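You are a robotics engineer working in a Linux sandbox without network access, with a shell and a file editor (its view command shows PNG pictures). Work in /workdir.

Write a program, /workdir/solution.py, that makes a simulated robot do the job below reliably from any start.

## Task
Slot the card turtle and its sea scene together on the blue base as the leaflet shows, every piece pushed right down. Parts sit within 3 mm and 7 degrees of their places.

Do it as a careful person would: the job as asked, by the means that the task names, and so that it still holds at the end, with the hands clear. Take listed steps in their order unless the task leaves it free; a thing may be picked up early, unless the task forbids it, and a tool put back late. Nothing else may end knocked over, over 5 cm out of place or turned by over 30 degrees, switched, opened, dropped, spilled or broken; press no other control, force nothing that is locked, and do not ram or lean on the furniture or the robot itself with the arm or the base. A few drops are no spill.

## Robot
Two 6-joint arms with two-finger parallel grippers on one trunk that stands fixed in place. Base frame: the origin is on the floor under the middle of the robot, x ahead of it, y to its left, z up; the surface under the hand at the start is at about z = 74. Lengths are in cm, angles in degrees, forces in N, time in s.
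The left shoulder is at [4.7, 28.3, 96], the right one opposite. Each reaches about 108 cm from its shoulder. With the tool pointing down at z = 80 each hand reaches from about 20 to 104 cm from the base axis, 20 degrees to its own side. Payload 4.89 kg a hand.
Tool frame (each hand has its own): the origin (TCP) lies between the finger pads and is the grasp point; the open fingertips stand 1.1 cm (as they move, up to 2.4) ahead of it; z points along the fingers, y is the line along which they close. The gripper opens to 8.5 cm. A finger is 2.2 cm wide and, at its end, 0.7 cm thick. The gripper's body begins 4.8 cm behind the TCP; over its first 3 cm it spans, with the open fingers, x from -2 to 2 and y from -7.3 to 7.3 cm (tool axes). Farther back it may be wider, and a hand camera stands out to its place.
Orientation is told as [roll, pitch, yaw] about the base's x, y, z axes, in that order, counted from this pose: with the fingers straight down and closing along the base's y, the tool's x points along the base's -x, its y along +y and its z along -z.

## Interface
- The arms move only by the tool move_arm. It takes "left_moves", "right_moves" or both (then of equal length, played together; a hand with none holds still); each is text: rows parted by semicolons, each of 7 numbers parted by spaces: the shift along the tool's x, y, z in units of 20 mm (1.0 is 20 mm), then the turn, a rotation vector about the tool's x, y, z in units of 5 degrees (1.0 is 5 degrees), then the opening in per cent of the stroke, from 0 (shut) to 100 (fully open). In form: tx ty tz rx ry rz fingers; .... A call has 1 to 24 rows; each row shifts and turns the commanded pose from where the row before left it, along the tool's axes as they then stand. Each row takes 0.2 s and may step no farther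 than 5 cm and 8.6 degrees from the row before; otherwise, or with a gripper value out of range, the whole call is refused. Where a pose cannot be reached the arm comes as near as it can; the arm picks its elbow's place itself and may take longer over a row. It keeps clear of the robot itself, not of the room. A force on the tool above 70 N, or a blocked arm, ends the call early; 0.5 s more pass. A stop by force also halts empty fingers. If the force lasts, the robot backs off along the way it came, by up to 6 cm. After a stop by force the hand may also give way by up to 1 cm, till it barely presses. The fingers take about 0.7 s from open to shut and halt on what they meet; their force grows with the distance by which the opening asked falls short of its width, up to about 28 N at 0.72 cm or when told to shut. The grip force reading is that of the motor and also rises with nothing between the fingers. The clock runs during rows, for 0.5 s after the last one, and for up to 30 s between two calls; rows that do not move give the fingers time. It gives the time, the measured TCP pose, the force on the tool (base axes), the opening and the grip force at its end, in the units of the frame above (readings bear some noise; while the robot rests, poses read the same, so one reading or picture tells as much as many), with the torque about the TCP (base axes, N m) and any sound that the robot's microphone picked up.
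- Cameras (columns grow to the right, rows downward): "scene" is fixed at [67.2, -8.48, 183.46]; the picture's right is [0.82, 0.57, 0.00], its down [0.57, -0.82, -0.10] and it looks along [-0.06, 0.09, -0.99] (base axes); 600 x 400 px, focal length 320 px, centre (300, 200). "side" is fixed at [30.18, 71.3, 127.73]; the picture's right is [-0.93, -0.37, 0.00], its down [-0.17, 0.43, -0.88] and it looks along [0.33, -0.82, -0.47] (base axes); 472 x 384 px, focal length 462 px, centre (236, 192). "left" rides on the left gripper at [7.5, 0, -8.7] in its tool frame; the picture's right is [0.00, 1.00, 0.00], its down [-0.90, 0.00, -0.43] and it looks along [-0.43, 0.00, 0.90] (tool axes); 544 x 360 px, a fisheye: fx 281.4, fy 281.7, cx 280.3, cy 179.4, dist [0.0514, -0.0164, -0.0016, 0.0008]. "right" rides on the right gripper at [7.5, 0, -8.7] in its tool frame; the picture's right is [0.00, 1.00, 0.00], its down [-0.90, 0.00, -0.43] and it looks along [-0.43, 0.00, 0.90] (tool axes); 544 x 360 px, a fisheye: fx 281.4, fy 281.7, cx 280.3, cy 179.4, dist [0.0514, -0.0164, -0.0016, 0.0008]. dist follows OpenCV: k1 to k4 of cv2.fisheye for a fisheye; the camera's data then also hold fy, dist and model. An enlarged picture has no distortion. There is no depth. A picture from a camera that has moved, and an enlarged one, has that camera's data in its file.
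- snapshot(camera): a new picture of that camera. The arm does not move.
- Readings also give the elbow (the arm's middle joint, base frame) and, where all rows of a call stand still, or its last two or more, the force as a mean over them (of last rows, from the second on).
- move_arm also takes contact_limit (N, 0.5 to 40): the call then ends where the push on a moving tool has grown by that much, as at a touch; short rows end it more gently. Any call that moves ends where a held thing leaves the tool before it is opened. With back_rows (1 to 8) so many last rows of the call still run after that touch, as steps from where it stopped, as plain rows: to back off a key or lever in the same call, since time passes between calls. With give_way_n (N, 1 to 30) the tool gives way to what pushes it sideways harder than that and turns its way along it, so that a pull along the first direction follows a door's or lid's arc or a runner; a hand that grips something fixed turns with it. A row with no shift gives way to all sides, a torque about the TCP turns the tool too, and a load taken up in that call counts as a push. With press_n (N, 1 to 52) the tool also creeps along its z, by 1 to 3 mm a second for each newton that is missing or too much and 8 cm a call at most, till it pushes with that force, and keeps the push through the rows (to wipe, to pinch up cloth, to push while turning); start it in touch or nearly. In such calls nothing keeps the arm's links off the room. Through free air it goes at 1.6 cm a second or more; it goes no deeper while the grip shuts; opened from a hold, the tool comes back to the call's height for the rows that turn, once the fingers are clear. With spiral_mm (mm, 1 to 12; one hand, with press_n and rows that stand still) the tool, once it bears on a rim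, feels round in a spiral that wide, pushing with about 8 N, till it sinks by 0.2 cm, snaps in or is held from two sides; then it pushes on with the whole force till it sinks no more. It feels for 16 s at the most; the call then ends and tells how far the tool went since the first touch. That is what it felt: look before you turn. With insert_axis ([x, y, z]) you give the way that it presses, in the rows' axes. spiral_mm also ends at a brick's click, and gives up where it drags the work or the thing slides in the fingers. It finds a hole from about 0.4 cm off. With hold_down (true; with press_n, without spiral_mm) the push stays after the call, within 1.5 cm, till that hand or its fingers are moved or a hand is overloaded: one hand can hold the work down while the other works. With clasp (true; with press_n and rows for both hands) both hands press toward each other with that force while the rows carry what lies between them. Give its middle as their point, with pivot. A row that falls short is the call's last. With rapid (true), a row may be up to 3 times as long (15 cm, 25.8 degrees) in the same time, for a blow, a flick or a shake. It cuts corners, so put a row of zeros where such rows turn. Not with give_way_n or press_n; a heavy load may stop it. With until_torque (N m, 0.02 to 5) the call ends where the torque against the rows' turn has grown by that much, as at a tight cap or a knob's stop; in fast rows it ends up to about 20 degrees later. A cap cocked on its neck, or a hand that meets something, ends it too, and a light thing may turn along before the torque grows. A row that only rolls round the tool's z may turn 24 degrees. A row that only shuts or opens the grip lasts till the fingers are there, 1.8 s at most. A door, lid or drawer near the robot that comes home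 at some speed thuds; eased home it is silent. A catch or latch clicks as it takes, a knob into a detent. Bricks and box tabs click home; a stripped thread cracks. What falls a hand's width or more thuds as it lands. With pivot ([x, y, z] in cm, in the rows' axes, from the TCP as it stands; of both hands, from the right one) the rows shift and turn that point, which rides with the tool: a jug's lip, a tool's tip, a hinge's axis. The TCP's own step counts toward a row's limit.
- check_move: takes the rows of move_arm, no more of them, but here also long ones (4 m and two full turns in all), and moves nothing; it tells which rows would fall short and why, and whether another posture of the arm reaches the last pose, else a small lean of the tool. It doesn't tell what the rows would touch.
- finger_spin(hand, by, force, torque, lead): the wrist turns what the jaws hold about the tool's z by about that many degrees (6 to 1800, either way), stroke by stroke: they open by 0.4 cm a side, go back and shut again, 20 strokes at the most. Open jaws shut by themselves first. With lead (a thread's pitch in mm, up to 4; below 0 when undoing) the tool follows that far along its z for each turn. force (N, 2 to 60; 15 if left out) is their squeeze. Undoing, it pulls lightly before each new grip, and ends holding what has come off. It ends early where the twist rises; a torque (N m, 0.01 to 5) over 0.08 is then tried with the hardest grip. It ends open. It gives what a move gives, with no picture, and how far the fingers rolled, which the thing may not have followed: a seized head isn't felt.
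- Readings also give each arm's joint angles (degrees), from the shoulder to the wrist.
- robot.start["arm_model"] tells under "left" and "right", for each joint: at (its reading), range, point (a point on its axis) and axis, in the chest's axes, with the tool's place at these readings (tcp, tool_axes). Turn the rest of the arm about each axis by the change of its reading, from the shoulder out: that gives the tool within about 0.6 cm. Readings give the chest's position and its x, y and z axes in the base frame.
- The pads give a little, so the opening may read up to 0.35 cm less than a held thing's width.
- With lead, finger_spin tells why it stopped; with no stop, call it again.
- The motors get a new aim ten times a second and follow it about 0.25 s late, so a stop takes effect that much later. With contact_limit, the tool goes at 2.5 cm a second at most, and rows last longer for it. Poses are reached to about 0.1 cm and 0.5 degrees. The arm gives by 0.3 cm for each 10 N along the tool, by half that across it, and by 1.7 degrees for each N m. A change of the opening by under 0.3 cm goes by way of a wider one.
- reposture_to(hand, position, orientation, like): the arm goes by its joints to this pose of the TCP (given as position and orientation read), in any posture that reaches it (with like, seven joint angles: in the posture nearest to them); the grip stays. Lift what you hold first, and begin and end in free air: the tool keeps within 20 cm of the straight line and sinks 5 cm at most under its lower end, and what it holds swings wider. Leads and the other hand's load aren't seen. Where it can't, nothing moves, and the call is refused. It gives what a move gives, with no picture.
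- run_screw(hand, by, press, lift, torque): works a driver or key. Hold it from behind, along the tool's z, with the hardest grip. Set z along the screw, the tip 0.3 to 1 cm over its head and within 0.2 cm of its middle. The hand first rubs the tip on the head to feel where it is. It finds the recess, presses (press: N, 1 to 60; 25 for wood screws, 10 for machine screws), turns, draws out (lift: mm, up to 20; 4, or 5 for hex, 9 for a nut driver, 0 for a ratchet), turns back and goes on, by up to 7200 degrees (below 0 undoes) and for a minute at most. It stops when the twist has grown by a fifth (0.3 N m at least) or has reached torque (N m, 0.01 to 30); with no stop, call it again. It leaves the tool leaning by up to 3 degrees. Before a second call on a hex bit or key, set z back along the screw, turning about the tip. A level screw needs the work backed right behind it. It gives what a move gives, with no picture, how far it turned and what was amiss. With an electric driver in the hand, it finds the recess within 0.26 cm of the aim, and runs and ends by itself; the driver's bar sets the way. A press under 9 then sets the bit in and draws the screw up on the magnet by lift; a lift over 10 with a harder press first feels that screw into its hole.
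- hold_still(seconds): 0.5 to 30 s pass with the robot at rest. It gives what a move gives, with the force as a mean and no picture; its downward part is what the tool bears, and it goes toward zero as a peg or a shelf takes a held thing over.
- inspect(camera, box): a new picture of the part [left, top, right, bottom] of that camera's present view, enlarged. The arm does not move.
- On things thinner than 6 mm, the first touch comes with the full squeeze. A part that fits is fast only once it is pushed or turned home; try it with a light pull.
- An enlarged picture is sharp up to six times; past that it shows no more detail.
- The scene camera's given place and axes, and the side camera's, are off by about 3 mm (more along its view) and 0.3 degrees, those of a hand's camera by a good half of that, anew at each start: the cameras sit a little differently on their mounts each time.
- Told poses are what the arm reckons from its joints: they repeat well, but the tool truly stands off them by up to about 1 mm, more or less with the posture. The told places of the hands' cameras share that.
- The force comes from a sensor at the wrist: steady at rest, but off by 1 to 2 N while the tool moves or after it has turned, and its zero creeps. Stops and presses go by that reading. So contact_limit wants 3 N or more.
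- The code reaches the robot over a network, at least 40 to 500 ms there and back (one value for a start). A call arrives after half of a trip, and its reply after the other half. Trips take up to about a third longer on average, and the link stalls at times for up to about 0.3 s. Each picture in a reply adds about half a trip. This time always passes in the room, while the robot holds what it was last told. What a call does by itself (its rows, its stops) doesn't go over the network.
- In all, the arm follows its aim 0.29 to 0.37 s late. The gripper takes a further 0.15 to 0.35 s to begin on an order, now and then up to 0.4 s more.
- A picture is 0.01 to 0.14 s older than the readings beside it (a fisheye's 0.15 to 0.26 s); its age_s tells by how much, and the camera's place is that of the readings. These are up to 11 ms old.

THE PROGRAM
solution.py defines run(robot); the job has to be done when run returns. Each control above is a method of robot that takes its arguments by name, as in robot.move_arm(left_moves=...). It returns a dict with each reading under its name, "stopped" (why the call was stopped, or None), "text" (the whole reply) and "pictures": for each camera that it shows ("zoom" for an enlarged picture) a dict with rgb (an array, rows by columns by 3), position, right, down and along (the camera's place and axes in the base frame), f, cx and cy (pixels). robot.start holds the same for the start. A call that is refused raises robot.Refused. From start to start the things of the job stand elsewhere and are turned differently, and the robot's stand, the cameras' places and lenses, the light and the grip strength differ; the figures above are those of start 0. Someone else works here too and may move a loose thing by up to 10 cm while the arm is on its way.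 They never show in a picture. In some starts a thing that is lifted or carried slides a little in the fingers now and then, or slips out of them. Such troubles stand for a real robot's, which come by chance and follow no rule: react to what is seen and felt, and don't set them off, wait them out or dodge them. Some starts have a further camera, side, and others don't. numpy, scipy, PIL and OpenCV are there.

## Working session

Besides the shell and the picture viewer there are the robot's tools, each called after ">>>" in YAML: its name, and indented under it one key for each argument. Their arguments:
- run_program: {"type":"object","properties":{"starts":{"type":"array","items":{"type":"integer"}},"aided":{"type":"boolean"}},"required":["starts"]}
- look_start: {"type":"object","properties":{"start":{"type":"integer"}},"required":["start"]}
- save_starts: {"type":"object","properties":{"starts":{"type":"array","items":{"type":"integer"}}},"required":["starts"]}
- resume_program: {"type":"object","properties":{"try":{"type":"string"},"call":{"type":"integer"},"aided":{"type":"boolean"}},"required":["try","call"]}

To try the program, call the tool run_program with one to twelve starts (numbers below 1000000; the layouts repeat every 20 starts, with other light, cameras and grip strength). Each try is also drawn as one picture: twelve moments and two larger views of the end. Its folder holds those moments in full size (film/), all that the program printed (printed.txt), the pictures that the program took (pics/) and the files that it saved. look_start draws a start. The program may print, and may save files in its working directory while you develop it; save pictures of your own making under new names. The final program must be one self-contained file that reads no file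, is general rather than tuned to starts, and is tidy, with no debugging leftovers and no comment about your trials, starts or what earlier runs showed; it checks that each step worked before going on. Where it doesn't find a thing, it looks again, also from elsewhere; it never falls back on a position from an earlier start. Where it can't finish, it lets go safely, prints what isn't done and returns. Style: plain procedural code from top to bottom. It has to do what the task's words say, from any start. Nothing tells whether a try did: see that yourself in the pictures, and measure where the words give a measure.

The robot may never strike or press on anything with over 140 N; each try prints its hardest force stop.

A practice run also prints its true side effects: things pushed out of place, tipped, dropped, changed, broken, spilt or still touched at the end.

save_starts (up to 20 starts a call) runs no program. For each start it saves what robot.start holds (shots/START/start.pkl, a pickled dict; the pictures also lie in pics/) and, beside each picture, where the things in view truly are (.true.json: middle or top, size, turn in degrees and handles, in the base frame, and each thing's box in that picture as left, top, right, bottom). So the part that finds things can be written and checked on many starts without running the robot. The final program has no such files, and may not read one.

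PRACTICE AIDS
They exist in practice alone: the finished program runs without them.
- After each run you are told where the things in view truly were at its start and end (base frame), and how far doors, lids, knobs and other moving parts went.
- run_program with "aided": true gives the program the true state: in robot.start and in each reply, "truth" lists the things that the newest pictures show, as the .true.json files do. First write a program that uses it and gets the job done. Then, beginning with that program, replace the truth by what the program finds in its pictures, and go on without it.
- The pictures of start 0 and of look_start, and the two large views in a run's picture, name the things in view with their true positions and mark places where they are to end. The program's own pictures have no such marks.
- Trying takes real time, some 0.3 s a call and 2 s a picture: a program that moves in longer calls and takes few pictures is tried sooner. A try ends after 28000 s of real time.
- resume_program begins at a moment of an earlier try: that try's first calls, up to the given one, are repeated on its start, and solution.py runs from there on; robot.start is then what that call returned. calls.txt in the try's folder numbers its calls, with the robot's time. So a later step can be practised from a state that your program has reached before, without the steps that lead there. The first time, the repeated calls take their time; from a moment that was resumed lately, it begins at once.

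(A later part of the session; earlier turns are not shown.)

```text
...........................................................................................................................................................................................................................................................................................................................................................................................................................................................................................................................................................................................................................................................................................................................................................................................................................................................................................................................................................................................................................................................................................................................................................................................................................................................................................................................................................................................................................................................................................................................................................................................................................................................................................................................................................................................................................................................................................................................................................................................................................................................................................................................................................................................................................................................................................................................................................................................................................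........................................................................................................................................................................

start 96: the program ran to its end; ended at 1721 s after 795 calls; force stops 0; side effects: none; picture: runs/041_start96/film.png
truly, at the start (base frame, cm): long shell rib middle [70.6, 39.9, 79.2], turned -90.0 degrees; short shell rib middle [59.0, 39.7, 78.9], turned -90.0 degrees; short shell rib middle [59.0, -25.7, 78.9], turned -90.0 degrees; large shell arch middle [64.8, 39.7, 78.7], turned -90.0 degrees; medium shell arch middle [53.2, 40.3, 78.5], turned -90.0 degrees; medium shell arch middle [53.2, -25.3, 78.5], turned -90.0 degrees; small shell arch middle [47.4, 39.3, 78.0], turned -90.0 degrees; small shell arch middle [47.4, -24.9, 78.0], turned -90.0 degrees; turtle head middle [64.8, 28.7, 78.9], turned -90.0 degrees; turtle tail middle [47.4, -16.3, 77.4], turned -90.0 degrees; large flipper middle [53.2, 29.0, 77.6], turned -90.0 degrees; large flipper middle [64.8, -18.5, 77.6], turned -90.0 degrees; small flipper middle [47.4, 30.3, 77.2], turned -90.0 degrees; small flipper middle [53.2, -15.0, 77.2], turned -90.0 degrees; seaweed frond middle [70.6, 26.7, 80.7], turned -90.0 degrees; seaweed frond middle [70.6, -15.3, 80.7], turned -90.0 degrees
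truly, at the end (base frame, cm): long shell rib middle [59.0, 7.0, 79.2], turned -91.0 degrees; short shell rib middle [62.0, 7.0, 78.9], turned -91.0 degrees; short shell rib middle [56.0, 7.0, 78.9], turned -91.0 degrees; large shell arch middle [59.0, 7.0, 79.7], turned 0.0 degrees; medium shell arch middle [59.0, 9.7, 79.5], turned -180.0 degrees; medium shell arch middle [58.9, 4.3, 79.5], turned 0.0 degrees; small shell arch middle [59.1, 12.4, 79.0], turned -180.0 degrees; small shell arch middle [58.9, 1.7, 79.0], turned -180.0 degrees; turtle head middle [59.0, 17.6, 78.9], turned -90.0 degrees; turtle tail middle [59.0, -2.7, 77.4], turned -90.0 degrees; large flipper middle [51.7, 11.5, 77.6], turned -90.0 degrees; large flipper middle [66.3, 11.4, 77.6], turned -91.0 degrees; small flipper middle [51.7, 1.9, 77.2], turned -90.0 degrees; small flipper middle [66.3, 1.9, 77.2], turned -90.0 degrees; seaweed frond middle [69.1, 17.8, 80.7], turned -90.0 degrees; seaweed frond middle [69.1, -3.8, 80.7], turned -90.0 degrees
.....................................................................................................................................................................................................................................................................................................................................................................................................................................................................................................................................................................................................................................................................................................................................................................................................................................................................................................................................................................................................................................................................................................................................................................................................................................................................................................................................................................................................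..............................................................................................................................................................................................................................................................................................................................................................................................................................................................................................................................................................................................................................................................................................................................................................................................................................................................................................................................................................................................................................................................................................................................................................................................

start 97: the program ran to its end; ended at 1612 s after 824 calls; force stops 0; side effects: none; picture: runs/041_start97/film.png
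truly, at the start (base frame, cm): long shell rib middle [75.6, 29.9, 79.2], turned -90.0 degrees; short shell rib middle [64.0, 29.7, 78.9], turned -90.0 degrees; short shell rib middle [64.0, -35.7, 78.9], turned -90.0 degrees; large shell arch middle [69.8, 29.7, 78.7], turned -90.0 degrees; medium shell arch middle [58.2, 30.3, 78.5], turned -90.0 degrees; medium shell arch middle [58.2, -35.3, 78.5], turned -90.0 degrees; small shell arch middle [52.4, 29.3, 78.0], turned -90.0 degrees; small shell arch middle [52.4, -34.9, 78.0], turned -90.0 degrees; turtle head middle [69.8, 18.7, 78.9], turned -90.0 degrees; turtle tail middle [52.4, -26.3, 77.4], turned -90.0 degrees; large flipper middle [58.2, 19.0, 77.6], turned -90.0 degrees; large flipper middle [69.8, -28.5, 77.6], turned -90.0 degrees; small flipper middle [52.4, 20.3, 77.2], turned -90.0 degrees; small flipper middle [58.2, -25.0, 77.2], turned -90.0 degrees; seaweed frond middle [75.6, 16.7, 80.7], turned -90.0 degrees; seaweed frond middle [75.6, -25.3, 80.7], turned -90.0 degrees
truly, at the end (base frame, cm): long shell rib middle [64.1, -3.0, 79.2], turned -89.0 degrees; short shell rib middle [61.1, -3.0, 78.9], turned -89.0 degrees; short shell rib middle [67.1, -3.0, 78.9], turned -89.0 degrees; large shell arch middle [64.1, -3.0, 79.7], turned -180.0 degrees; medium shell arch middle [64.1, -0.3, 79.5], turned 0.0 degrees; medium shell arch middle [64.1, -5.7, 79.5], turned 0.0 degrees; small shell arch middle [64.0, 2.4, 79.0], turned 0.0 degrees; small shell arch middle [64.1, -8.4, 79.0], turned 0.0 degrees; turtle head middle [64.1, 7.6, 78.9], turned -90.0 degrees; turtle tail middle [64.1, -12.8, 77.4], turned -90.0 degrees; large flipper middle [56.7, 1.5, 77.6], turned -90.0 degrees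; large flipper middle [71.4, 1.4, 77.6], turned -90.0 degrees; small flipper middle [56.7, -8.1, 77.2], turned -90.0 degrees; small flipper middle [71.4, -8.1, 77.2], turned -90.0 degrees; seaweed frond middle [74.2, 7.9, 80.7], turned -90.0 degrees; seaweed frond middle [74.2, -13.8, 80.7], turned -90.0 degrees
.....................................................................................................................................................................................................................................................................................................................................................................................................................................................................................................................................................................................................................................................................................................................................................................................................................................................................................................................................................................................................................................................................................................................................................................................................................................................................................................................................................................................................................................................................................................................................................................................................................................................................................................................................................................................................................................................................................................................................................................................................................................................................................................................................................................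..............................................................................................................................................................................................................................................................................................................................................................................................................................

start 98: the program ran to its end; ended at 1204 s after 643 calls; force stops 0; side effects: none; picture: runs/041_start98/film.png
truly, at the start (base frame, cm): long shell rib middle [75.6, 39.9, 79.2], turned -90.0 degrees; short shell rib middle [64.0, 39.7, 78.9], turned -90.0 degrees; short shell rib middle [64.0, -25.7, 78.9], turned -90.0 degrees; large shell arch middle [69.8, 39.7, 78.7], turned -90.0 degrees; medium shell arch middle [58.2, 40.3, 78.5], turned -90.0 degrees; medium shell arch middle [58.2, -25.3, 78.5], turned -90.0 degrees; small shell arch middle [52.4, 39.3, 78.0], turned -90.0 degrees; small shell arch middle [52.4, -24.9, 78.0], turned -90.0 degrees; turtle head middle [69.8, 28.7, 78.9], turned -90.0 degrees; turtle tail middle [52.4, -16.3, 77.4], turned -90.0 degrees; large flipper middle [58.2, 29.0, 77.6], turned -90.0 degrees; large flipper middle [69.8, -18.5, 77.6], turned -90.0 degrees; small flipper middle [52.4, 30.3, 77.2], turned -90.0 degrees; small flipper middle [58.2, -15.0, 77.2], turned -90.0 degrees; seaweed frond middle [75.6, 26.7, 80.7], turned -90.0 degrees; seaweed frond middle [75.6, -15.3, 80.7], turned -90.0 degrees
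truly, at the end (base frame, cm): long shell rib middle [63.9, 7.1, 79.2], turned -91.0 degrees; short shell rib middle [66.9, 7.1, 78.9], turned -91.0 degrees; short shell rib middle [60.9, 7.0, 78.9], turned -91.0 degrees; large shell arch middle [63.9, 7.1, 79.7], turned 180.0 degrees; medium shell arch middle [63.9, 9.8, 79.5], turned 180.0 degrees; medium shell arch middle [63.8, 4.3, 79.5], turned 0.0 degrees; small shell arch middle [64.0, 12.5, 79.0], turned 180.0 degrees; small shell arch middle [63.8, 1.6, 79.0], turned 0.0 degrees; turtle head middle [63.9, 17.7, 78.9], turned -90.0 degrees; turtle tail middle [63.8, -2.8, 77.4], turned -90.0 degrees; large flipper middle [56.7, 11.5, 77.6], turned -90.0 degrees; large flipper middle [71.2, 11.5, 77.6], turned -90.0 degrees; small flipper middle [56.6, 1.9, 77.2], turned -90.0 degrees; small flipper middle [71.2, 1.9, 77.2], turned -90.0 degrees; seaweed frond middle [74.0, 17.8, 80.7], turned -90.0 degrees; seaweed frond middle [74.0, -3.8, 80.7], turned -90.0 degrees
........................................................................................................................................................................................................................................................................................................................................................................................................................................................................................................................................................................................................................................................................................................................................................................................................................................................................................................................................................................................................................................................................................................................................................................................................................................................................................................................................................................................................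...........................................................................................................................................................................................................................................................................................................................................................................................................................................................................................................................................................................................................................................................................................................................................................................................................................................................................................................................................................................................................................................................................................................................................................................................
```

```bash
cd /workdir; cat dev/build.sh; cat dev/odd.sh; ls runs | tail -15; wc -l src/*
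```

```text
#!/bin/bash
# usage: build.sh final | build.sh dev 'DROP expr' VERBOSE SEED
cd /workdir; cat src/*.py > solution.py
if [ "$1" = dev ]; then cat dev/log.py >> solution.py; echo "DROP = lambda p: ${2:-0}; VERBOSE = ${3:-0}; SEED = ${4:-0}" >> solution.py; fi
python -c "import ast;ast.parse(open('/workdir/solution.py').read())" && python -m pyflakes solution.py 2>/dev/null | head
#!/bin/bash
# prints the unusual lines of a run's log
grep -v "^\.\.\.\.\." /workdir/runs/$1/printed.txt | awk '/==/{h=$0; next} /fit looks_seated/{next} /fit (find_in_slot|observe).*q (1|2)\./{next} /NOT SEATED\? small flipper/{next} /pressed left -?0.[01].* False/{next} /survey missing \[\]|^ *[0-9]+ (left|right) \[/{next} {if(h){print h; h=""} print}' | sed -e 's/(array(//; s/  */ /g; s/ at \[[^]]*\]//; s/-0\. /0 /g; s/; the commanded pose.*\[/ [/' | cut -c1-${2:-190}
038_start85
038_start86
040_start85
041_start87
041_start88
041_start89
041_start90
041_start91
041_start92
041_start93
041_start94
041_start95
041_start96
041_start97
041_start98
   74 src/a_geometry.py
  194 src/b_kit.py
  143 src/c_robot.py
  111 src/d_base.py
  210 src/e_vision.py
  139 src/f_clear.py
  202 src/g_grips.py
  209 src/h_look.py
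  307 src/i_handle.py
  139 src/j_run.py
 1728 total
```

```bash
cd /workdir; dev/odd.sh 041_start87 200 | grep -v "drv\|base \[" | tail -50; echo ------; dev/odd.sh 041_start95 200 | grep -v "drv\|base \[" | tail -50; echo -----; grep -n -B4 -A6 "stop" runs/041_start91/printed.txt | cut -c1-220 | head -60
```

```text
1361 push_free
1361 push None
1361 plan None
1361 push_free
1361 push None
1361 FAILED small flipper
1494 == large flipper [-4.6 7.3] v149 real 2142
1524 search [3.59 5.96 1. ] v152 q 0.72 s 0.26 mid [2.73 5.19 0.82] u[ 0.97 -0.03 -0.24] n[0.24 0.01 0.97] []
1551 search [2.73 5.19 0.82] v156 q 2.24 s 0.71 mid [3.58 5.97 2.03] u[ 0.99 -0.11 -0.01] n[-0.11 -0.86 -0.49] []
1551 plan None
1551 push_free
1551 push None
1587 search [3.58 5.97 1. ] v160 q 1.11 s 0.28 mid [3.4 5.91 1.63] u[ 0.98 -0.13 -0.17] n[-0.2 -0.83 -0.52] []
1614 search [3.4 5.91 1.63] v164 q 2.41 s 0.86 mid [3.58 5.98 2.01] u[ 0.99 -0.12 -0.01] n[-0.11 -0.86 -0.5 ] []
1642 search [-29 0 1] v167 q 0.09 s 0.01 mid [-22.57 14.22 8.33] u[-0.96 -0.27 0.04] n[-0.17 0.69 0.71] []
1667 search [0 0 1] v170 q 0.74 s 0.21 mid [2.69 5.22 0.47] u[ 0.98 0. -0.2 ] n[ 0.2 -0.15 0.97] []
1693 search [2.69 5.22 0.47] v174 q 2.42 s 0.85 mid [3.58 5.96 2.03] u[ 0.99 -0.12 -0.01] n[-0.11 -0.86 -0.49] []
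1716 search [29 0 1] v177 q 0.02 s 0.00 mid [19.1 8.18 12.47] u[ 0.06 -0.39 0.92] n[ 0.99 0.14 0 ] []
1742 search [-29 14 1] v180 q 0.00 s 0.00 mid [-41.51 -1.77 9.25] u[-0.38 -0.89 -0.25] n[-0.77 0.16 0.62] []
1767 search [ 0 14 1] v183 q 1.23 s 0.49 mid [3.6 6. 2.03] u[ 1. -0.1 0. ] n[-0.08 -0.85 -0.52] []
1794 search [3.6 6. 2.03] v187 q 2.39 s 0.86 mid [3.56 5.98 2. ] u[ 0.99 -0.11 -0.01] n[-0.11 -0.86 -0.5 ] []
1817 search [29 14 1] v190 q 0.39 s 0.06 mid [12.6 13.74 12.23] u[0.01 0.98 0.2 ] n[-0.84 0.12 -0.53] []
1846 search [12.6 13.74 12.23] v194 q 1.48 s 0.51 mid [3.72 6.35 2.4 ] u[ 0.81 -0.33 -0.48] n[-0.43 0.23 -0.87] []
1871 search [-29 -14 1] v197 q 0.26 s 0.04 mid [-12.65 -11.1 12.9 ] u[ 0.19 -0.69 -0.7 ] n[ 0.63 0.63 -0.46] []
1892 search [ 0 -14 1] v200 q 0.47 s 0.10 mid [-0.22 -2.71 2.57] u[-0.97 0.24 0.08] n[-0.2 -0.91 0.35] []
1923 search [-0.22 -2.71 2.57] v204 q 0.27 s 0.05 mid [-0.29 -2.08 2.52] u[ 0.99 0.13 -0.11] n[-0.11 0.03 -0.99] []
1949 search [ 29 -14 1] v207 q 0.14 s 0.02 mid [ 13.05 -12.76 11.72] u[ 0.36 -0.39 -0.85] n[ 0.87 -0.19 0.45] []
1949 plan None
1949 push_free
1949 push None
1985 search [3.56 5.98 1. ] v211 q 0.78 s 0.23 mid [3.62 6.2 1.08] u[ 1. 0.08 -0.04] n[ 0.02 -0.68 -0.73] []
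2013 search [3.62 6.2 1.08] v215 q 2.25 s 0.66 mid [3.58 5.96 2. ] u[ 0.99 -0.11 -0.01] n[-0.1 -0.87 -0.49] []
2013 plan None
2013 push_free
2013 push None
2013 FAILED large flipper
2013 == small flipper [5. 7.3] v216 real 2699
2023 plan None
2023 push_free
2023 push None
2023 plan None
2023 push_free
2023 push None
2023 plan None
2023 push_free
2023 push None
2023 FAILED small flipper
Stopped: a step of the leaflet cannot be finished
Not in place: large flipper, small flipper, sign, seaweed, seaweed, coral, starfish, fish
real 2821.9117534160614
------
1205 search [-29 -14 1] v118 q 0.26 s 0.04 mid [-12.28 -10.88 11.2 ] u[ 0.31 -0.19 -0.93] n[-0.22 0.94 -0.27] []
1230 search [ 0 -14 1] v121 q 1.40 s 0.33 mid [7.72 1.5 0.07] u[-0.48 -0.88 0. ] n[0 0 -1.] []
1258 search [7.72 1.5 0.07] v125 q 2.21 s 1.34 mid [7.62 1.36 0.09] u[-0.31 -0.95 0.02] n[-0.03 -0.01 -1. ] []
1280 search [ 29 -14 1] v128 q 0.85 s 0.16 mid [15.04 -0.75 6.39] u[-0.81 0.58 0.1 ] n[-0.39 -0.4 -0.83] []
1308 search [15.04 -0.75 6.39] v132 q 1.36 s 0.37 mid [7.93 1.65 0.7 ] u[ 0.24 0.96 -0.12] n[ 0.46 -0.01 0.89] []
1308 plan None
1308 push_free
1308 push None
1347 search [7.62 1.36 1. ] v136 q 1.20 s 0.43 mid [7.74 1.5 0.09] u[-0.46 -0.89 0 ] n[ 0. 0. -1.] []
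1375 search [7.74 1.5 0.09] v140 q 2.14 s 1.03 mid [7.63 1.35 0.07] u[-0.31 -0.95 0 ] n[ 0. 0. -1.] []
1375 plan None
1375 push_free
1375 push None
1375 FAILED small flipper
1456 == small flipper [5. 7.3] v147 real 2092
1486 search [7.63 1.35 1. ] v150 q 1.29 s 0.52 mid [7.51 1.51 0. ] u[ 0.47 -0.88 0. ] n[0 0 1.] []
1514 search [7.51 1.51 0. ] v154 q 2.33 s 1.32 mid [7.63 1.35 0.1 ] u[-0.3 -0.95 0.01] n[-0.05 0. -1. ] []
1514 plan None
1514 push_free
1514 push None
1552 search [7.63 1.35 1. ] v158 q 1.31 s 0.64 mid [7.69 1.43 0.02] u[ 0.19 -0.98 0. ] n[0. 0. 1.] []
1581 search [7.69 1.43 0.02] v162 q 2.19 s 1.34 mid [7.62 1.38 0.11] u[-0.31 -0.95 0.03] n[-0.03 -0.02 -1. ] []
1607 search [-29 0 1] v165 q 0.85 s 0.13 mid [-19.63 12.48 1.17] u[0.74 0.58 0.35] n[-0.24 0.71 -0.66] []
1637 search [-19.63 12.48 1.17] v169 q 0.00 s 0.00 mid [-15.92 17.16 7.4 ] u[-0.14 -0.29 0.95] n[-0.46 0.86 0.2 ] []
1663 search [0 0 1] v172 q 1.29 s 0.50 mid [7.77 1.45 0.03] u[-0.44 -0.9 0 ] n[ 0. 0. -1.] []
1691 search [7.77 1.45 0.03] v176 q 2.28 s 1.39 mid [7.62 1.38 0.07] u[-0.3 -0.95 0.02] n[-0.03 -0.01 -1. ] []
1715 search [29 0 1] v179 q 0.68 s 0.19 mid [22.08 11.7 0.7 ] u[-1. 0. -0.02] n[ 0.01 0.91 -0.41] []
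1745 search [22.08 11.7 0.7 ] v183 q 0.05 s 0.01 mid [21.8 11.97 11.95] u[-0.74 -0.18 -0.65] n[ 0.52 -0.76 -0.39] []
1772 search [-29 14 1] v186 q 0.05 s 0.01 mid [-12.48 12.65 10.69] u[ 0.81 -0.16 0.56] n[ 0.35 -0.64 -0.68] []
1797 search [ 0 14 1] v189 q 1.90 s 0.73 mid [7.79 1.46 0.3 ] u[-0.42 -0.88 0.21] n[-0.06 -0.21 -0.98] []
1826 search [7.79 1.46 0.3 ] v193 q 2.19 s 1.30 mid [7.63 1.35 0.08] u[-0.3 -0.95 0 ] n[ 0. 0. -1.] []
1848 search [29 14 1] v196 q 0.69 s 0.21 mid [11.9 19.33 7.91] u[-0.82 -0.45 0.36] n[ 0.57 -0.54 0.62] []
1874 search [11.9 19.33 7.91] v200 q 0.38 s 0.06 mid [10.14 17.86 12.09] u[-0.52 -0.38 0.76] n[-0.42 0.89 0.16] []
1898 search [-29 -14 1] v203 q 0.25 s 0.04 mid [-13.66 -12.2 12.48] u[-0.34 -0.85 -0.39] n[ 0.94 -0.29 -0.18] []
1924 search [ 0 -14 1] v206 q 1.45 s 0.34 mid [ 7.66 1.53 -0.01] u[-0.52 -0.86 0 ] n[0 0. -1.] []
1952 search [ 7.66 1.53 -0.01] v210 q 2.13 s 1.28 mid [7.64 1.37 0.07] u[-0.31 -0.95 0 ] n[0 0 -1.] []
1974 search [ 29 -14 1] v213 q 0.78 s 0.17 mid [15.61 -0.93 6.95] u[-0.6 0.78 0.15] n[-0.6 -0.33 -0.73] []
2002 search [15.61 -0.93 6.95] v217 q 2.34 s 0.58 mid [7.62 1.35 0.08] u[-0.29 -0.96 0.02] n[-0.04 -0.01 -1. ] []
2002 plan None
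2002 push_free
2002 push None
2039 search [7.62 1.38 1. ] v221 q 1.20 s 0.44 mid [7.75 1.49 0.1 ] u[-0.45 -0.89 0 ] n[ 0. 0. -1.] []
2068 search [7.75 1.49 0.1 ] v225 q 2.19 s 1.07 mid [7.63 1.36 0.1 ] u[-0.31 -0.95 0 ] n[0 0. -1.] []
2068 plan None
2068 push_free
2068 push None
2068 FAILED small flipper
Stopped: a step of the leaflet cannot be finished
Not in place: small flipper, sign, seaweed, seaweed, coral, starfish, fish
real 2730.531768798828
-----
48- 970   search [-21.16   5.45   1.  ] v79 q 1.31 s 0.67 mid [-20.89   2.16   2.37] at [-20.31   4.11   0.74] u[ 1.   -0.03 -0.  ] n[-0.02 -0.64 -0.77] []
49- 999   search [-20.89   2.16   2.37] v83 q 2.08 s 1.15 mid [-20.92   2.14   2.35] at [-20.32   4.09   0.72] u[ 1.   -0.04  0.01] n[-0.02 -0.64 -0.77] []
50- 999   plan left cost 3.34 width 0.3 depth 1.40 lean 14 tip [-2.5   4.71 -0.  ] ax [ 0. -1. -0.] open 3.8
51-1010   took [-0.    0.22 -0.33 -0.97 -0.21 -0.05] 0.84 [1.4, 0.6, 6.5]
52:1011   stop ['build', 'pick_up'] left stopped in row 3 (left hand): the force on the tool passed its limit at 70 N (the readings [-23.09  -0.26   7.02] 0.53
53-head: it does not come up in the left hand
54-1021   base [0.12 0.15]
55-1038   search [-20.92   2.14   1.  ] v87 q 1.16 s 0.38 mid [-20.81   1.14   2.79] at [-19.81   2.6    0.88] u[ 0.97 -0.21  0.08] n[-0.11 -0.76 -0.64] []
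56-1066   search [-20.81   1.14   2.79] v91 q 2.04 s 0.86 mid [-20.82   1.13   2.82] at [-19.79   2.59   0.91] u[ 0.97 -0.22  0.09] n[-0.11 -0.76 -0.64] []
57-1066   plan left cost 2.41 width 0.3 depth 1.40 lean 22 tip [-2.5   4.71 -0.  ] ax [ 0. -1. -0.] open 2.9
58-1084   took [ 0.02 -0.28 -0.29  1.    0.16 -0.19] 0.48 [2.2, -0.3, 5.9]
```

```bash
cd /workdir; dev/odd.sh 041_start87 200 | grep -v "drv\|base \[" | head -40; echo ------; dev/odd.sh 041_start95 200 | grep -v "drv\|base \[" | head -40; echo -----; sed -n 38,75p runs/041_start91/printed.txt | cut -c1-320
```

```text
 75 == short rib [0. 3.] v18 real 321
 128 DROP [ 8.36 2.95 10.08]
short rib: dropped on purpose
 165 search [20.58 1.46 1. ] v22 q 1.16 s 0.33 mid [8.43 2.91 3.52] u[ 1. 0 -0.] n[0 -1. 0.] []
 194 search [8.43 2.91 3.52] v26 q 1.42 s 0.37 mid [8.42 2.91 3.49] u[-1. 0. 0.] n[ 0. 1. -0.] []
 194 plan right cost 0.09 width 0.3 depth 3.40 lean 0 tip [ 0. 2.71 0 ] ax [ 0. -1. -0.] open 2.0
 209 took [-0.05 -0.05 -0.03 -0.14 0.27 -0.07] 0.28 [0.0, 0.0, 0.7]
 232 == long rib [0. 0.] v29 real 535
 256 DROP [-2.36 0.7 16.91]
long rib: dropped on purpose
 286 search [-17.62 6.14 1. ] v33 q 1.33 s 0.35 mid [-1.79 2.28 3.58] u[ 1. 0 -0.] n[0 -0.91 0.41] []
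 315 search [-1.79 2.28 3.58] v37 q 1.42 s 0.63 mid [-1.8 2.27 3.6 ] u[ 1. -0.01 0. ] n[-0.01 -0.92 0.39] []
 315 plan left cost 2.86 width 0.3 depth 1.40 lean 27 tip [-0.5 5.72 0 ] ax [ 0.26 -0.97 0 ] open 2.0
 332 took [ 0.03 0.04 -0.02 -0.04 0.01 0.1 ] 0.28 [0.0, -0.2, 0.1]
 589 == small arch [5.4 0. ] v55 real 983
 614 DROP [10.28 -0.86 13.82]
small arch: dropped on purpose
 651 search [21.12 -6.27 1. ] v59 q 1.16 s 0.41 mid [ 9.88 -2.13 2.48] u[-0.28 -0.96 -0.01] n[-0.96 0.28 -0.07] []
 679 search [ 9.88 -2.13 2.48] v63 q 1.65 s 0.47 mid [ 9.88 -2.17 2.73] u[ 0.28 0.96 0 ] n[ 0.96 -0.28 0.01] []
 679 plan right cost 0.91 width 0.3 depth 2.40 lean 0 tip [-1.5 3.11 0 ] ax [ 0. -1. -0.] open 2.0
 695 took [ 0.04 0.02 0.02 -0.17 -0.29 -0.28] 0.28 [0.2, 0.0, 0.4]
 802 == large flipper [-4.6 7.3] v72 real 1272
 826 DROP [ 3.52 7.03 10.38]
large flipper: dropped on purpose
 864 search [14.46 6.35 1. ] v76 q 1.12 s 0.27 mid [3.58 6.01 1.84] u[ 0.99 -0.08 -0.08] n[-0.11 -0.84 -0.53] []
 892 search [3.58 6.01 1.84] v80 q 2.31 s 0.76 mid [3.57 5.98 1.96] u[ 0.99 -0.11 -0.01] n[-0.1 -0.86 -0.49] []
 892 plan None
 892 push_free
 892 push None
 926 search [3.57 5.98 1. ] v84 q 1.25 s 0.30 mid [3.59 5.97 2.02] u[ 0.99 -0.11 -0.01] n[-0.1 -0.85 -0.51] []
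 954 search [3.59 5.97 2.02] v88 q 2.30 s 0.83 mid [3.59 5.96 2.03] u[ 0.99 -0.11 -0.01] n[-0.1 -0.86 -0.5 ] []
 980 search [-29 0 1] v91 q 0.10 s 0.02 mid [-22.64 14.23 8.29] u[-0.97 -0.25 0.06] n[-0.12 0.64 0.76] []
1005 search [0 0 1] v94 q 0.74 s 0.21 mid [2.69 5.17 0.6 ] u[ 0.99 0.01 -0.17] n[ 0.17 -0.07 0.98] []
1033 search [2.69 5.17 0.6 ] v98 q 2.39 s 0.83 mid [3.57 5.97 1.99] u[ 0.99 -0.11 -0.01] n[-0.1 -0.86 -0.5 ] []
1055 search [29 0 1] v101 q 0.00 s 0.00 mid [ 16.27 -15.8 7.14] u[ 0.08 0.99 -0.15] n[-0.85 -0.01 -0.53] []
1081 search [-29 14 1] v104 q 0.00 s 0.00 mid [-17.27 -1.47 5.93] u[0.19 0.98 0. ] n[0 0. -1.] []
1107 search [ 0 14 1] v107 q 1.22 s 0.49 mid [3.63 6. 2.07] u[ 1. -0.1 0. ] n[-0.08 -0.85 -0.52] []
1134 search [3.63 6. 2.07] v111 q 2.39 s 0.86 mid [3.58 5.97 1.97] u[ 0.99 -0.11 -0.01] n[-0.1 -0.86 -0.5 ] []
1157 search [29 14 1] v114 q 0.39 s 0.06 mid [12.55 14.08 12.21] u[-0.15 0.99 0.06] n[-0.79 -0.08 -0.61] []
1186 search [12.55 14.08 12.21] v118 q 0.96 s 0.37 mid [3.33 6.1 2.78] u[-0.71 -0.62 0.34] n[-0.32 -0.15 -0.94] []
------
 79 == short rib [0. 3.] v18 real 377
 131 DROP [-32.61 0.52 10.03]
short rib: dropped on purpose
 168 search [-32.63 0.26 1. ] v22 q 1.19 s 0.40 mid [-32.63 0.5 3.53] u[ 1. 0. -0.] n[ 0. -1. 0.01] []
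 199 search [-32.63 0.5 3.53] v26 q 1.45 s 0.35 mid [-32.62 0.51 3.48] u[ 1. 0. -0.] n[ 0. -1. -0.] []
 199 plan left cost 0.09 width 0.3 depth 3.40 lean 0 tip [ 0. 2.71 0 ] ax [ 0. -1. -0.] open 2.0
 215 took [0 0.01 -0.02 0.08 -0.11 0.06] 0.27 [-0.5, 0.2, 0.1]
 585 == head [-10.1 0. ] v50 real 1021
 608 DROP [-10.54 0 13.49]
head: dropped on purpose
 644 search [-16.09 2.93 1. ] v54 q 1.40 s 0.29 mid [-10.6 -0.01 2.55] u[1. 0.02 0. ] n[ 0.02 -1. 0.03] []
 673 search [-10.6 -0.01 2.55] v58 q 1.87 s 0.46 mid [-10.58 0.01 2.57] u[1. 0. 0.01] n[ 0. -1. 0.01] []
 755 == small flipper [5. 7.3] v65 real 1249
 778 DROP [10.78 3.03 10.11]
small flipper: dropped on purpose
 818 search [16.44 -1.45 1. ] v69 q 1.36 s 0.62 mid [ 7.76 1.54 -0.04] u[-0.44 -0.9 0 ] n[ 0. 0. -1.] []
 847 search [ 7.76 1.54 -0.04] v73 q 2.15 s 1.20 mid [7.63 1.35 0.08] u[-0.32 -0.95 0 ] n[ 0. 0 -1.] []
 847 plan None
 847 push_free
 847 push None
 884 search [7.63 1.35 1. ] v77 q 1.33 s 0.64 mid [7.85 1.32 0.58] u[ 0.25 -0.96 0.12] n[0.35 0.2 0.92] []
 913 search [7.85 1.32 0.58] v81 q 2.29 s 1.40 mid [7.62 1.36 0.1 ] u[-0.31 -0.95 0.03] n[-0.03 -0.03 -1. ] []
 940 search [-29 0 1] v84 q 0.85 s 0.14 mid [-19.34 12.59 1.26] u[-1. -0.04 -0.07] n[-0.03 -0.63 0.77] []
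 970 search [-19.34 12.59 1.26] v88 q 0.00 s 0.00 mid [-16.19 18.57 5.51] u[ 0.23 -0.81 0.55] n[ 0.97 0.25 -0.03] []
 996 search [0 0 1] v91 q 1.21 s 0.51 mid [7.7 1.4 0.19] u[ 0.2 -0.98 0. ] n[0 0 1.] []
1024 search [7.7 1.4 0.19] v95 q 2.26 s 1.37 mid [7.63 1.35 0.11] u[-0.3 -0.95 0.03] n[-0.04 -0.02 -1. ] []
1048 search [29 0 1] v98 q 0.24 s 0.04 mid [13.23 -2.66 6.44] u[-0.48 -0.23 -0.85] n[ 0.78 -0.55 -0.29] []
1074 search [-29 14 1] v101 q 0.04 s 0.01 mid [-12.42 13.82 9.39] u[ 0.73 0.34 -0.59] n[-0.67 0.49 -0.56] []
1100 search [ 0 14 1] v104 q 1.90 s 0.74 mid [7.82 1.47 0.39] u[-0.42 -0.87 0.25] n[-0.06 -0.25 -0.97] []
1129 search [7.82 1.47 0.39] v108 q 2.16 s 1.30 mid [7.63 1.35 0.07] u[-0.31 -0.95 0 ] n[0 0. -1.] []
1153 search [29 14 1] v111 q 0.71 s 0.21 mid [12.45 18.83 8.45] u[-0.86 -0.4 0.31] n[ 0.5 -0.67 0.55] []
1180 search [12.45 18.83 8.45] v115 q 0.41 s 0.06 mid [ 8. 20.32 7.89] u[-0.71 -0.48 0.51] n[-0.39 0.88 0.27] []
1205 search [-29 -14 1] v118 q 0.26 s 0.04 mid [-12.28 -10.88 11.2 ] u[ 0.31 -0.19 -0.93] n[-0.22 0.94 -0.27] []
1230 search [ 0 -14 1] v121 q 1.40 s 0.33 mid [7.72 1.5 0.07] u[-0.48 -0.88 0. ] n[0 0 -1.] []
1258 search [7.72 1.5 0.07] v125 q 2.21 s 1.34 mid [7.62 1.36 0.09] u[-0.31 -0.95 0.02] n[-0.03 -0.01 -1. ] []
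1280 search [ 29 -14 1] v128 q 0.85 s 0.16 mid [15.04 -0.75 6.39] u[-0.81 0.58 0.1 ] n[-0.39 -0.4 -0.83] []
1308 search [15.04 -0.75 6.39] v132 q 1.36 s 0.37 mid [7.93 1.65 0.7 ] u[ 0.24 0.96 -0.12] n[ 0.46 -0.01 0.89] []
1308 plan None
1308 push_free
1308 push None
-----
 834   search [15.79 -4.85  2.52] v71 q 1.04 s 0.29 mid [15.74 -4.87  2.71] at [15.74 -4.83  0.01] u[0.59 0.81 0.01] n[ 0.81 -0.59 -0.01] []
 834   plan right cost 0.81 width 0.3 depth 2.40 lean 1 tip [ 1.5   3.11 -0.  ] ax [ 0. -1. -0.] open 2.0
 849   took [-0.04  0.01 -0.02  0.03 -0.17  0.22] 0.31 [0.5, 0.2, -0.3]
 910   fit looks_seated small arch [-0.05 -0.25  0.   -1.49  0.   -0.05] q 1.38 s 0.74 v73
 910   NOT SEATED? small arch
 914 == head [-10.1   0. ] v75 real 1419
 918   fit find_in_slot head [ 0.05 -0.    0.07  3.21  0.23  0.  ] q 2.06 s 1.00 v75
 935   DROP [-20.67   5.24  13.44]
head: dropped on purpose
 954   base [0.08 0.12]
 970   search [-21.16   5.45   1.  ] v79 q 1.31 s 0.67 mid [-20.89   2.16   2.37] at [-20.31   4.11   0.74] u[ 1.   -0.03 -0.  ] n[-0.02 -0.64 -0.77] []
 999   search [-20.89   2.16   2.37] v83 q 2.08 s 1.15 mid [-20.92   2.14   2.35] at [-20.32   4.09   0.72] u[ 1.   -0.04  0.01] n[-0.02 -0.64 -0.77] []
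 999   plan left cost 3.34 width 0.3 depth 1.40 lean 14 tip [-2.5   4.71 -0.  ] ax [ 0. -1. -0.] open 3.8
1010   took [-0.    0.22 -0.33 -0.97 -0.21 -0.05] 0.84 [1.4, 0.6, 6.5]
1011   stop ['build', 'pick_up'] left stopped in row 3 (left hand): the force on the tool passed its limit at 70 N (the readings [-23.09  -0.26   7.02] 0.53
head: it does not come up in the left hand
1021   base [0.12 0.15]
1038   search [-20.92   2.14   1.  ] v87 q 1.16 s 0.38 mid [-20.81   1.14   2.79] at [-19.81   2.6    0.88] u[ 0.97 -0.21  0.08] n[-0.11 -0.76 -0.64] []
1066   search [-20.81   1.14   2.79] v91 q 2.04 s 0.86 mid [-20.82   1.13   2.82] at [-19.79   2.59   0.91] u[ 0.97 -0.22  0.09] n[-0.11 -0.76 -0.64] []
1066   plan left cost 2.41 width 0.3 depth 1.40 lean 22 tip [-2.5   4.71 -0.  ] ax [ 0. -1. -0.] open 2.9
1084   took [ 0.02 -0.28 -0.29  1.    0.16 -0.19] 0.48 [2.2, -0.3, 5.9]
1102   fit observe head [ 0.03  0.25  0.    0.   -0.    0.16] q 1.96 s 1.25 v92
1109   pressed left 0.93 False [-0.03 -0.05 -0.92 -0.51  0.26  0.14]
1111   off ['build', 'insert'] left [-12.62   0.05  10.05] [-0.    0.08  0.47 -0.2  -0.   -0.  ]
1133   pressed left -0.13 True [-0.03 -0.14  0.08  0.29 -1.1  -0.66]
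1138 == tail [9.6 0. ] v96 real 1722
1177 == large flipper [-4.6  7.3] v99 real 1805
1218 == small flipper [5.  7.3] v102 real 1883
1245   fit observe small flipper [-0.15  0.04  0.    0.   -0.   -3.31] q 2.80 s 0.69 v103
1255   fit looks_seated small flipper [-0.    0.23  0.   -0.06  0.   -0.57] q 0.11 s 0.02 v104
1255   NOT SEATED? small flipper
1264 == large flipper [-4.6 -7.3] v106 real 1959
1300 == small flipper [ 5.  -7.3] v109 real 2023
1325   DROP [ 4.48 -8.8   7.04]
small flipper: dropped on purpose
1344   base [0.13 0.08]
1360   search [ -9.4  -10.19   1.  ] v113 q 0.96 s 0.36 mid [ 4.08 -8.83  1.5 ] at [ 3.93 -8.89  0.66] u[ 1.  -0.1 -0. ] n[-0.1  -0.99  0.1 ] []
1392   search [ 4.08 -8.83  1.5 ] v117 q 1.91 s 0.53 mid [ 4.14 -8.81  1.88] at [ 3.97 -8.82  1.04] u[ 1.   -0.03 -0.03] n[-0.03 -1.    0.02] []
```

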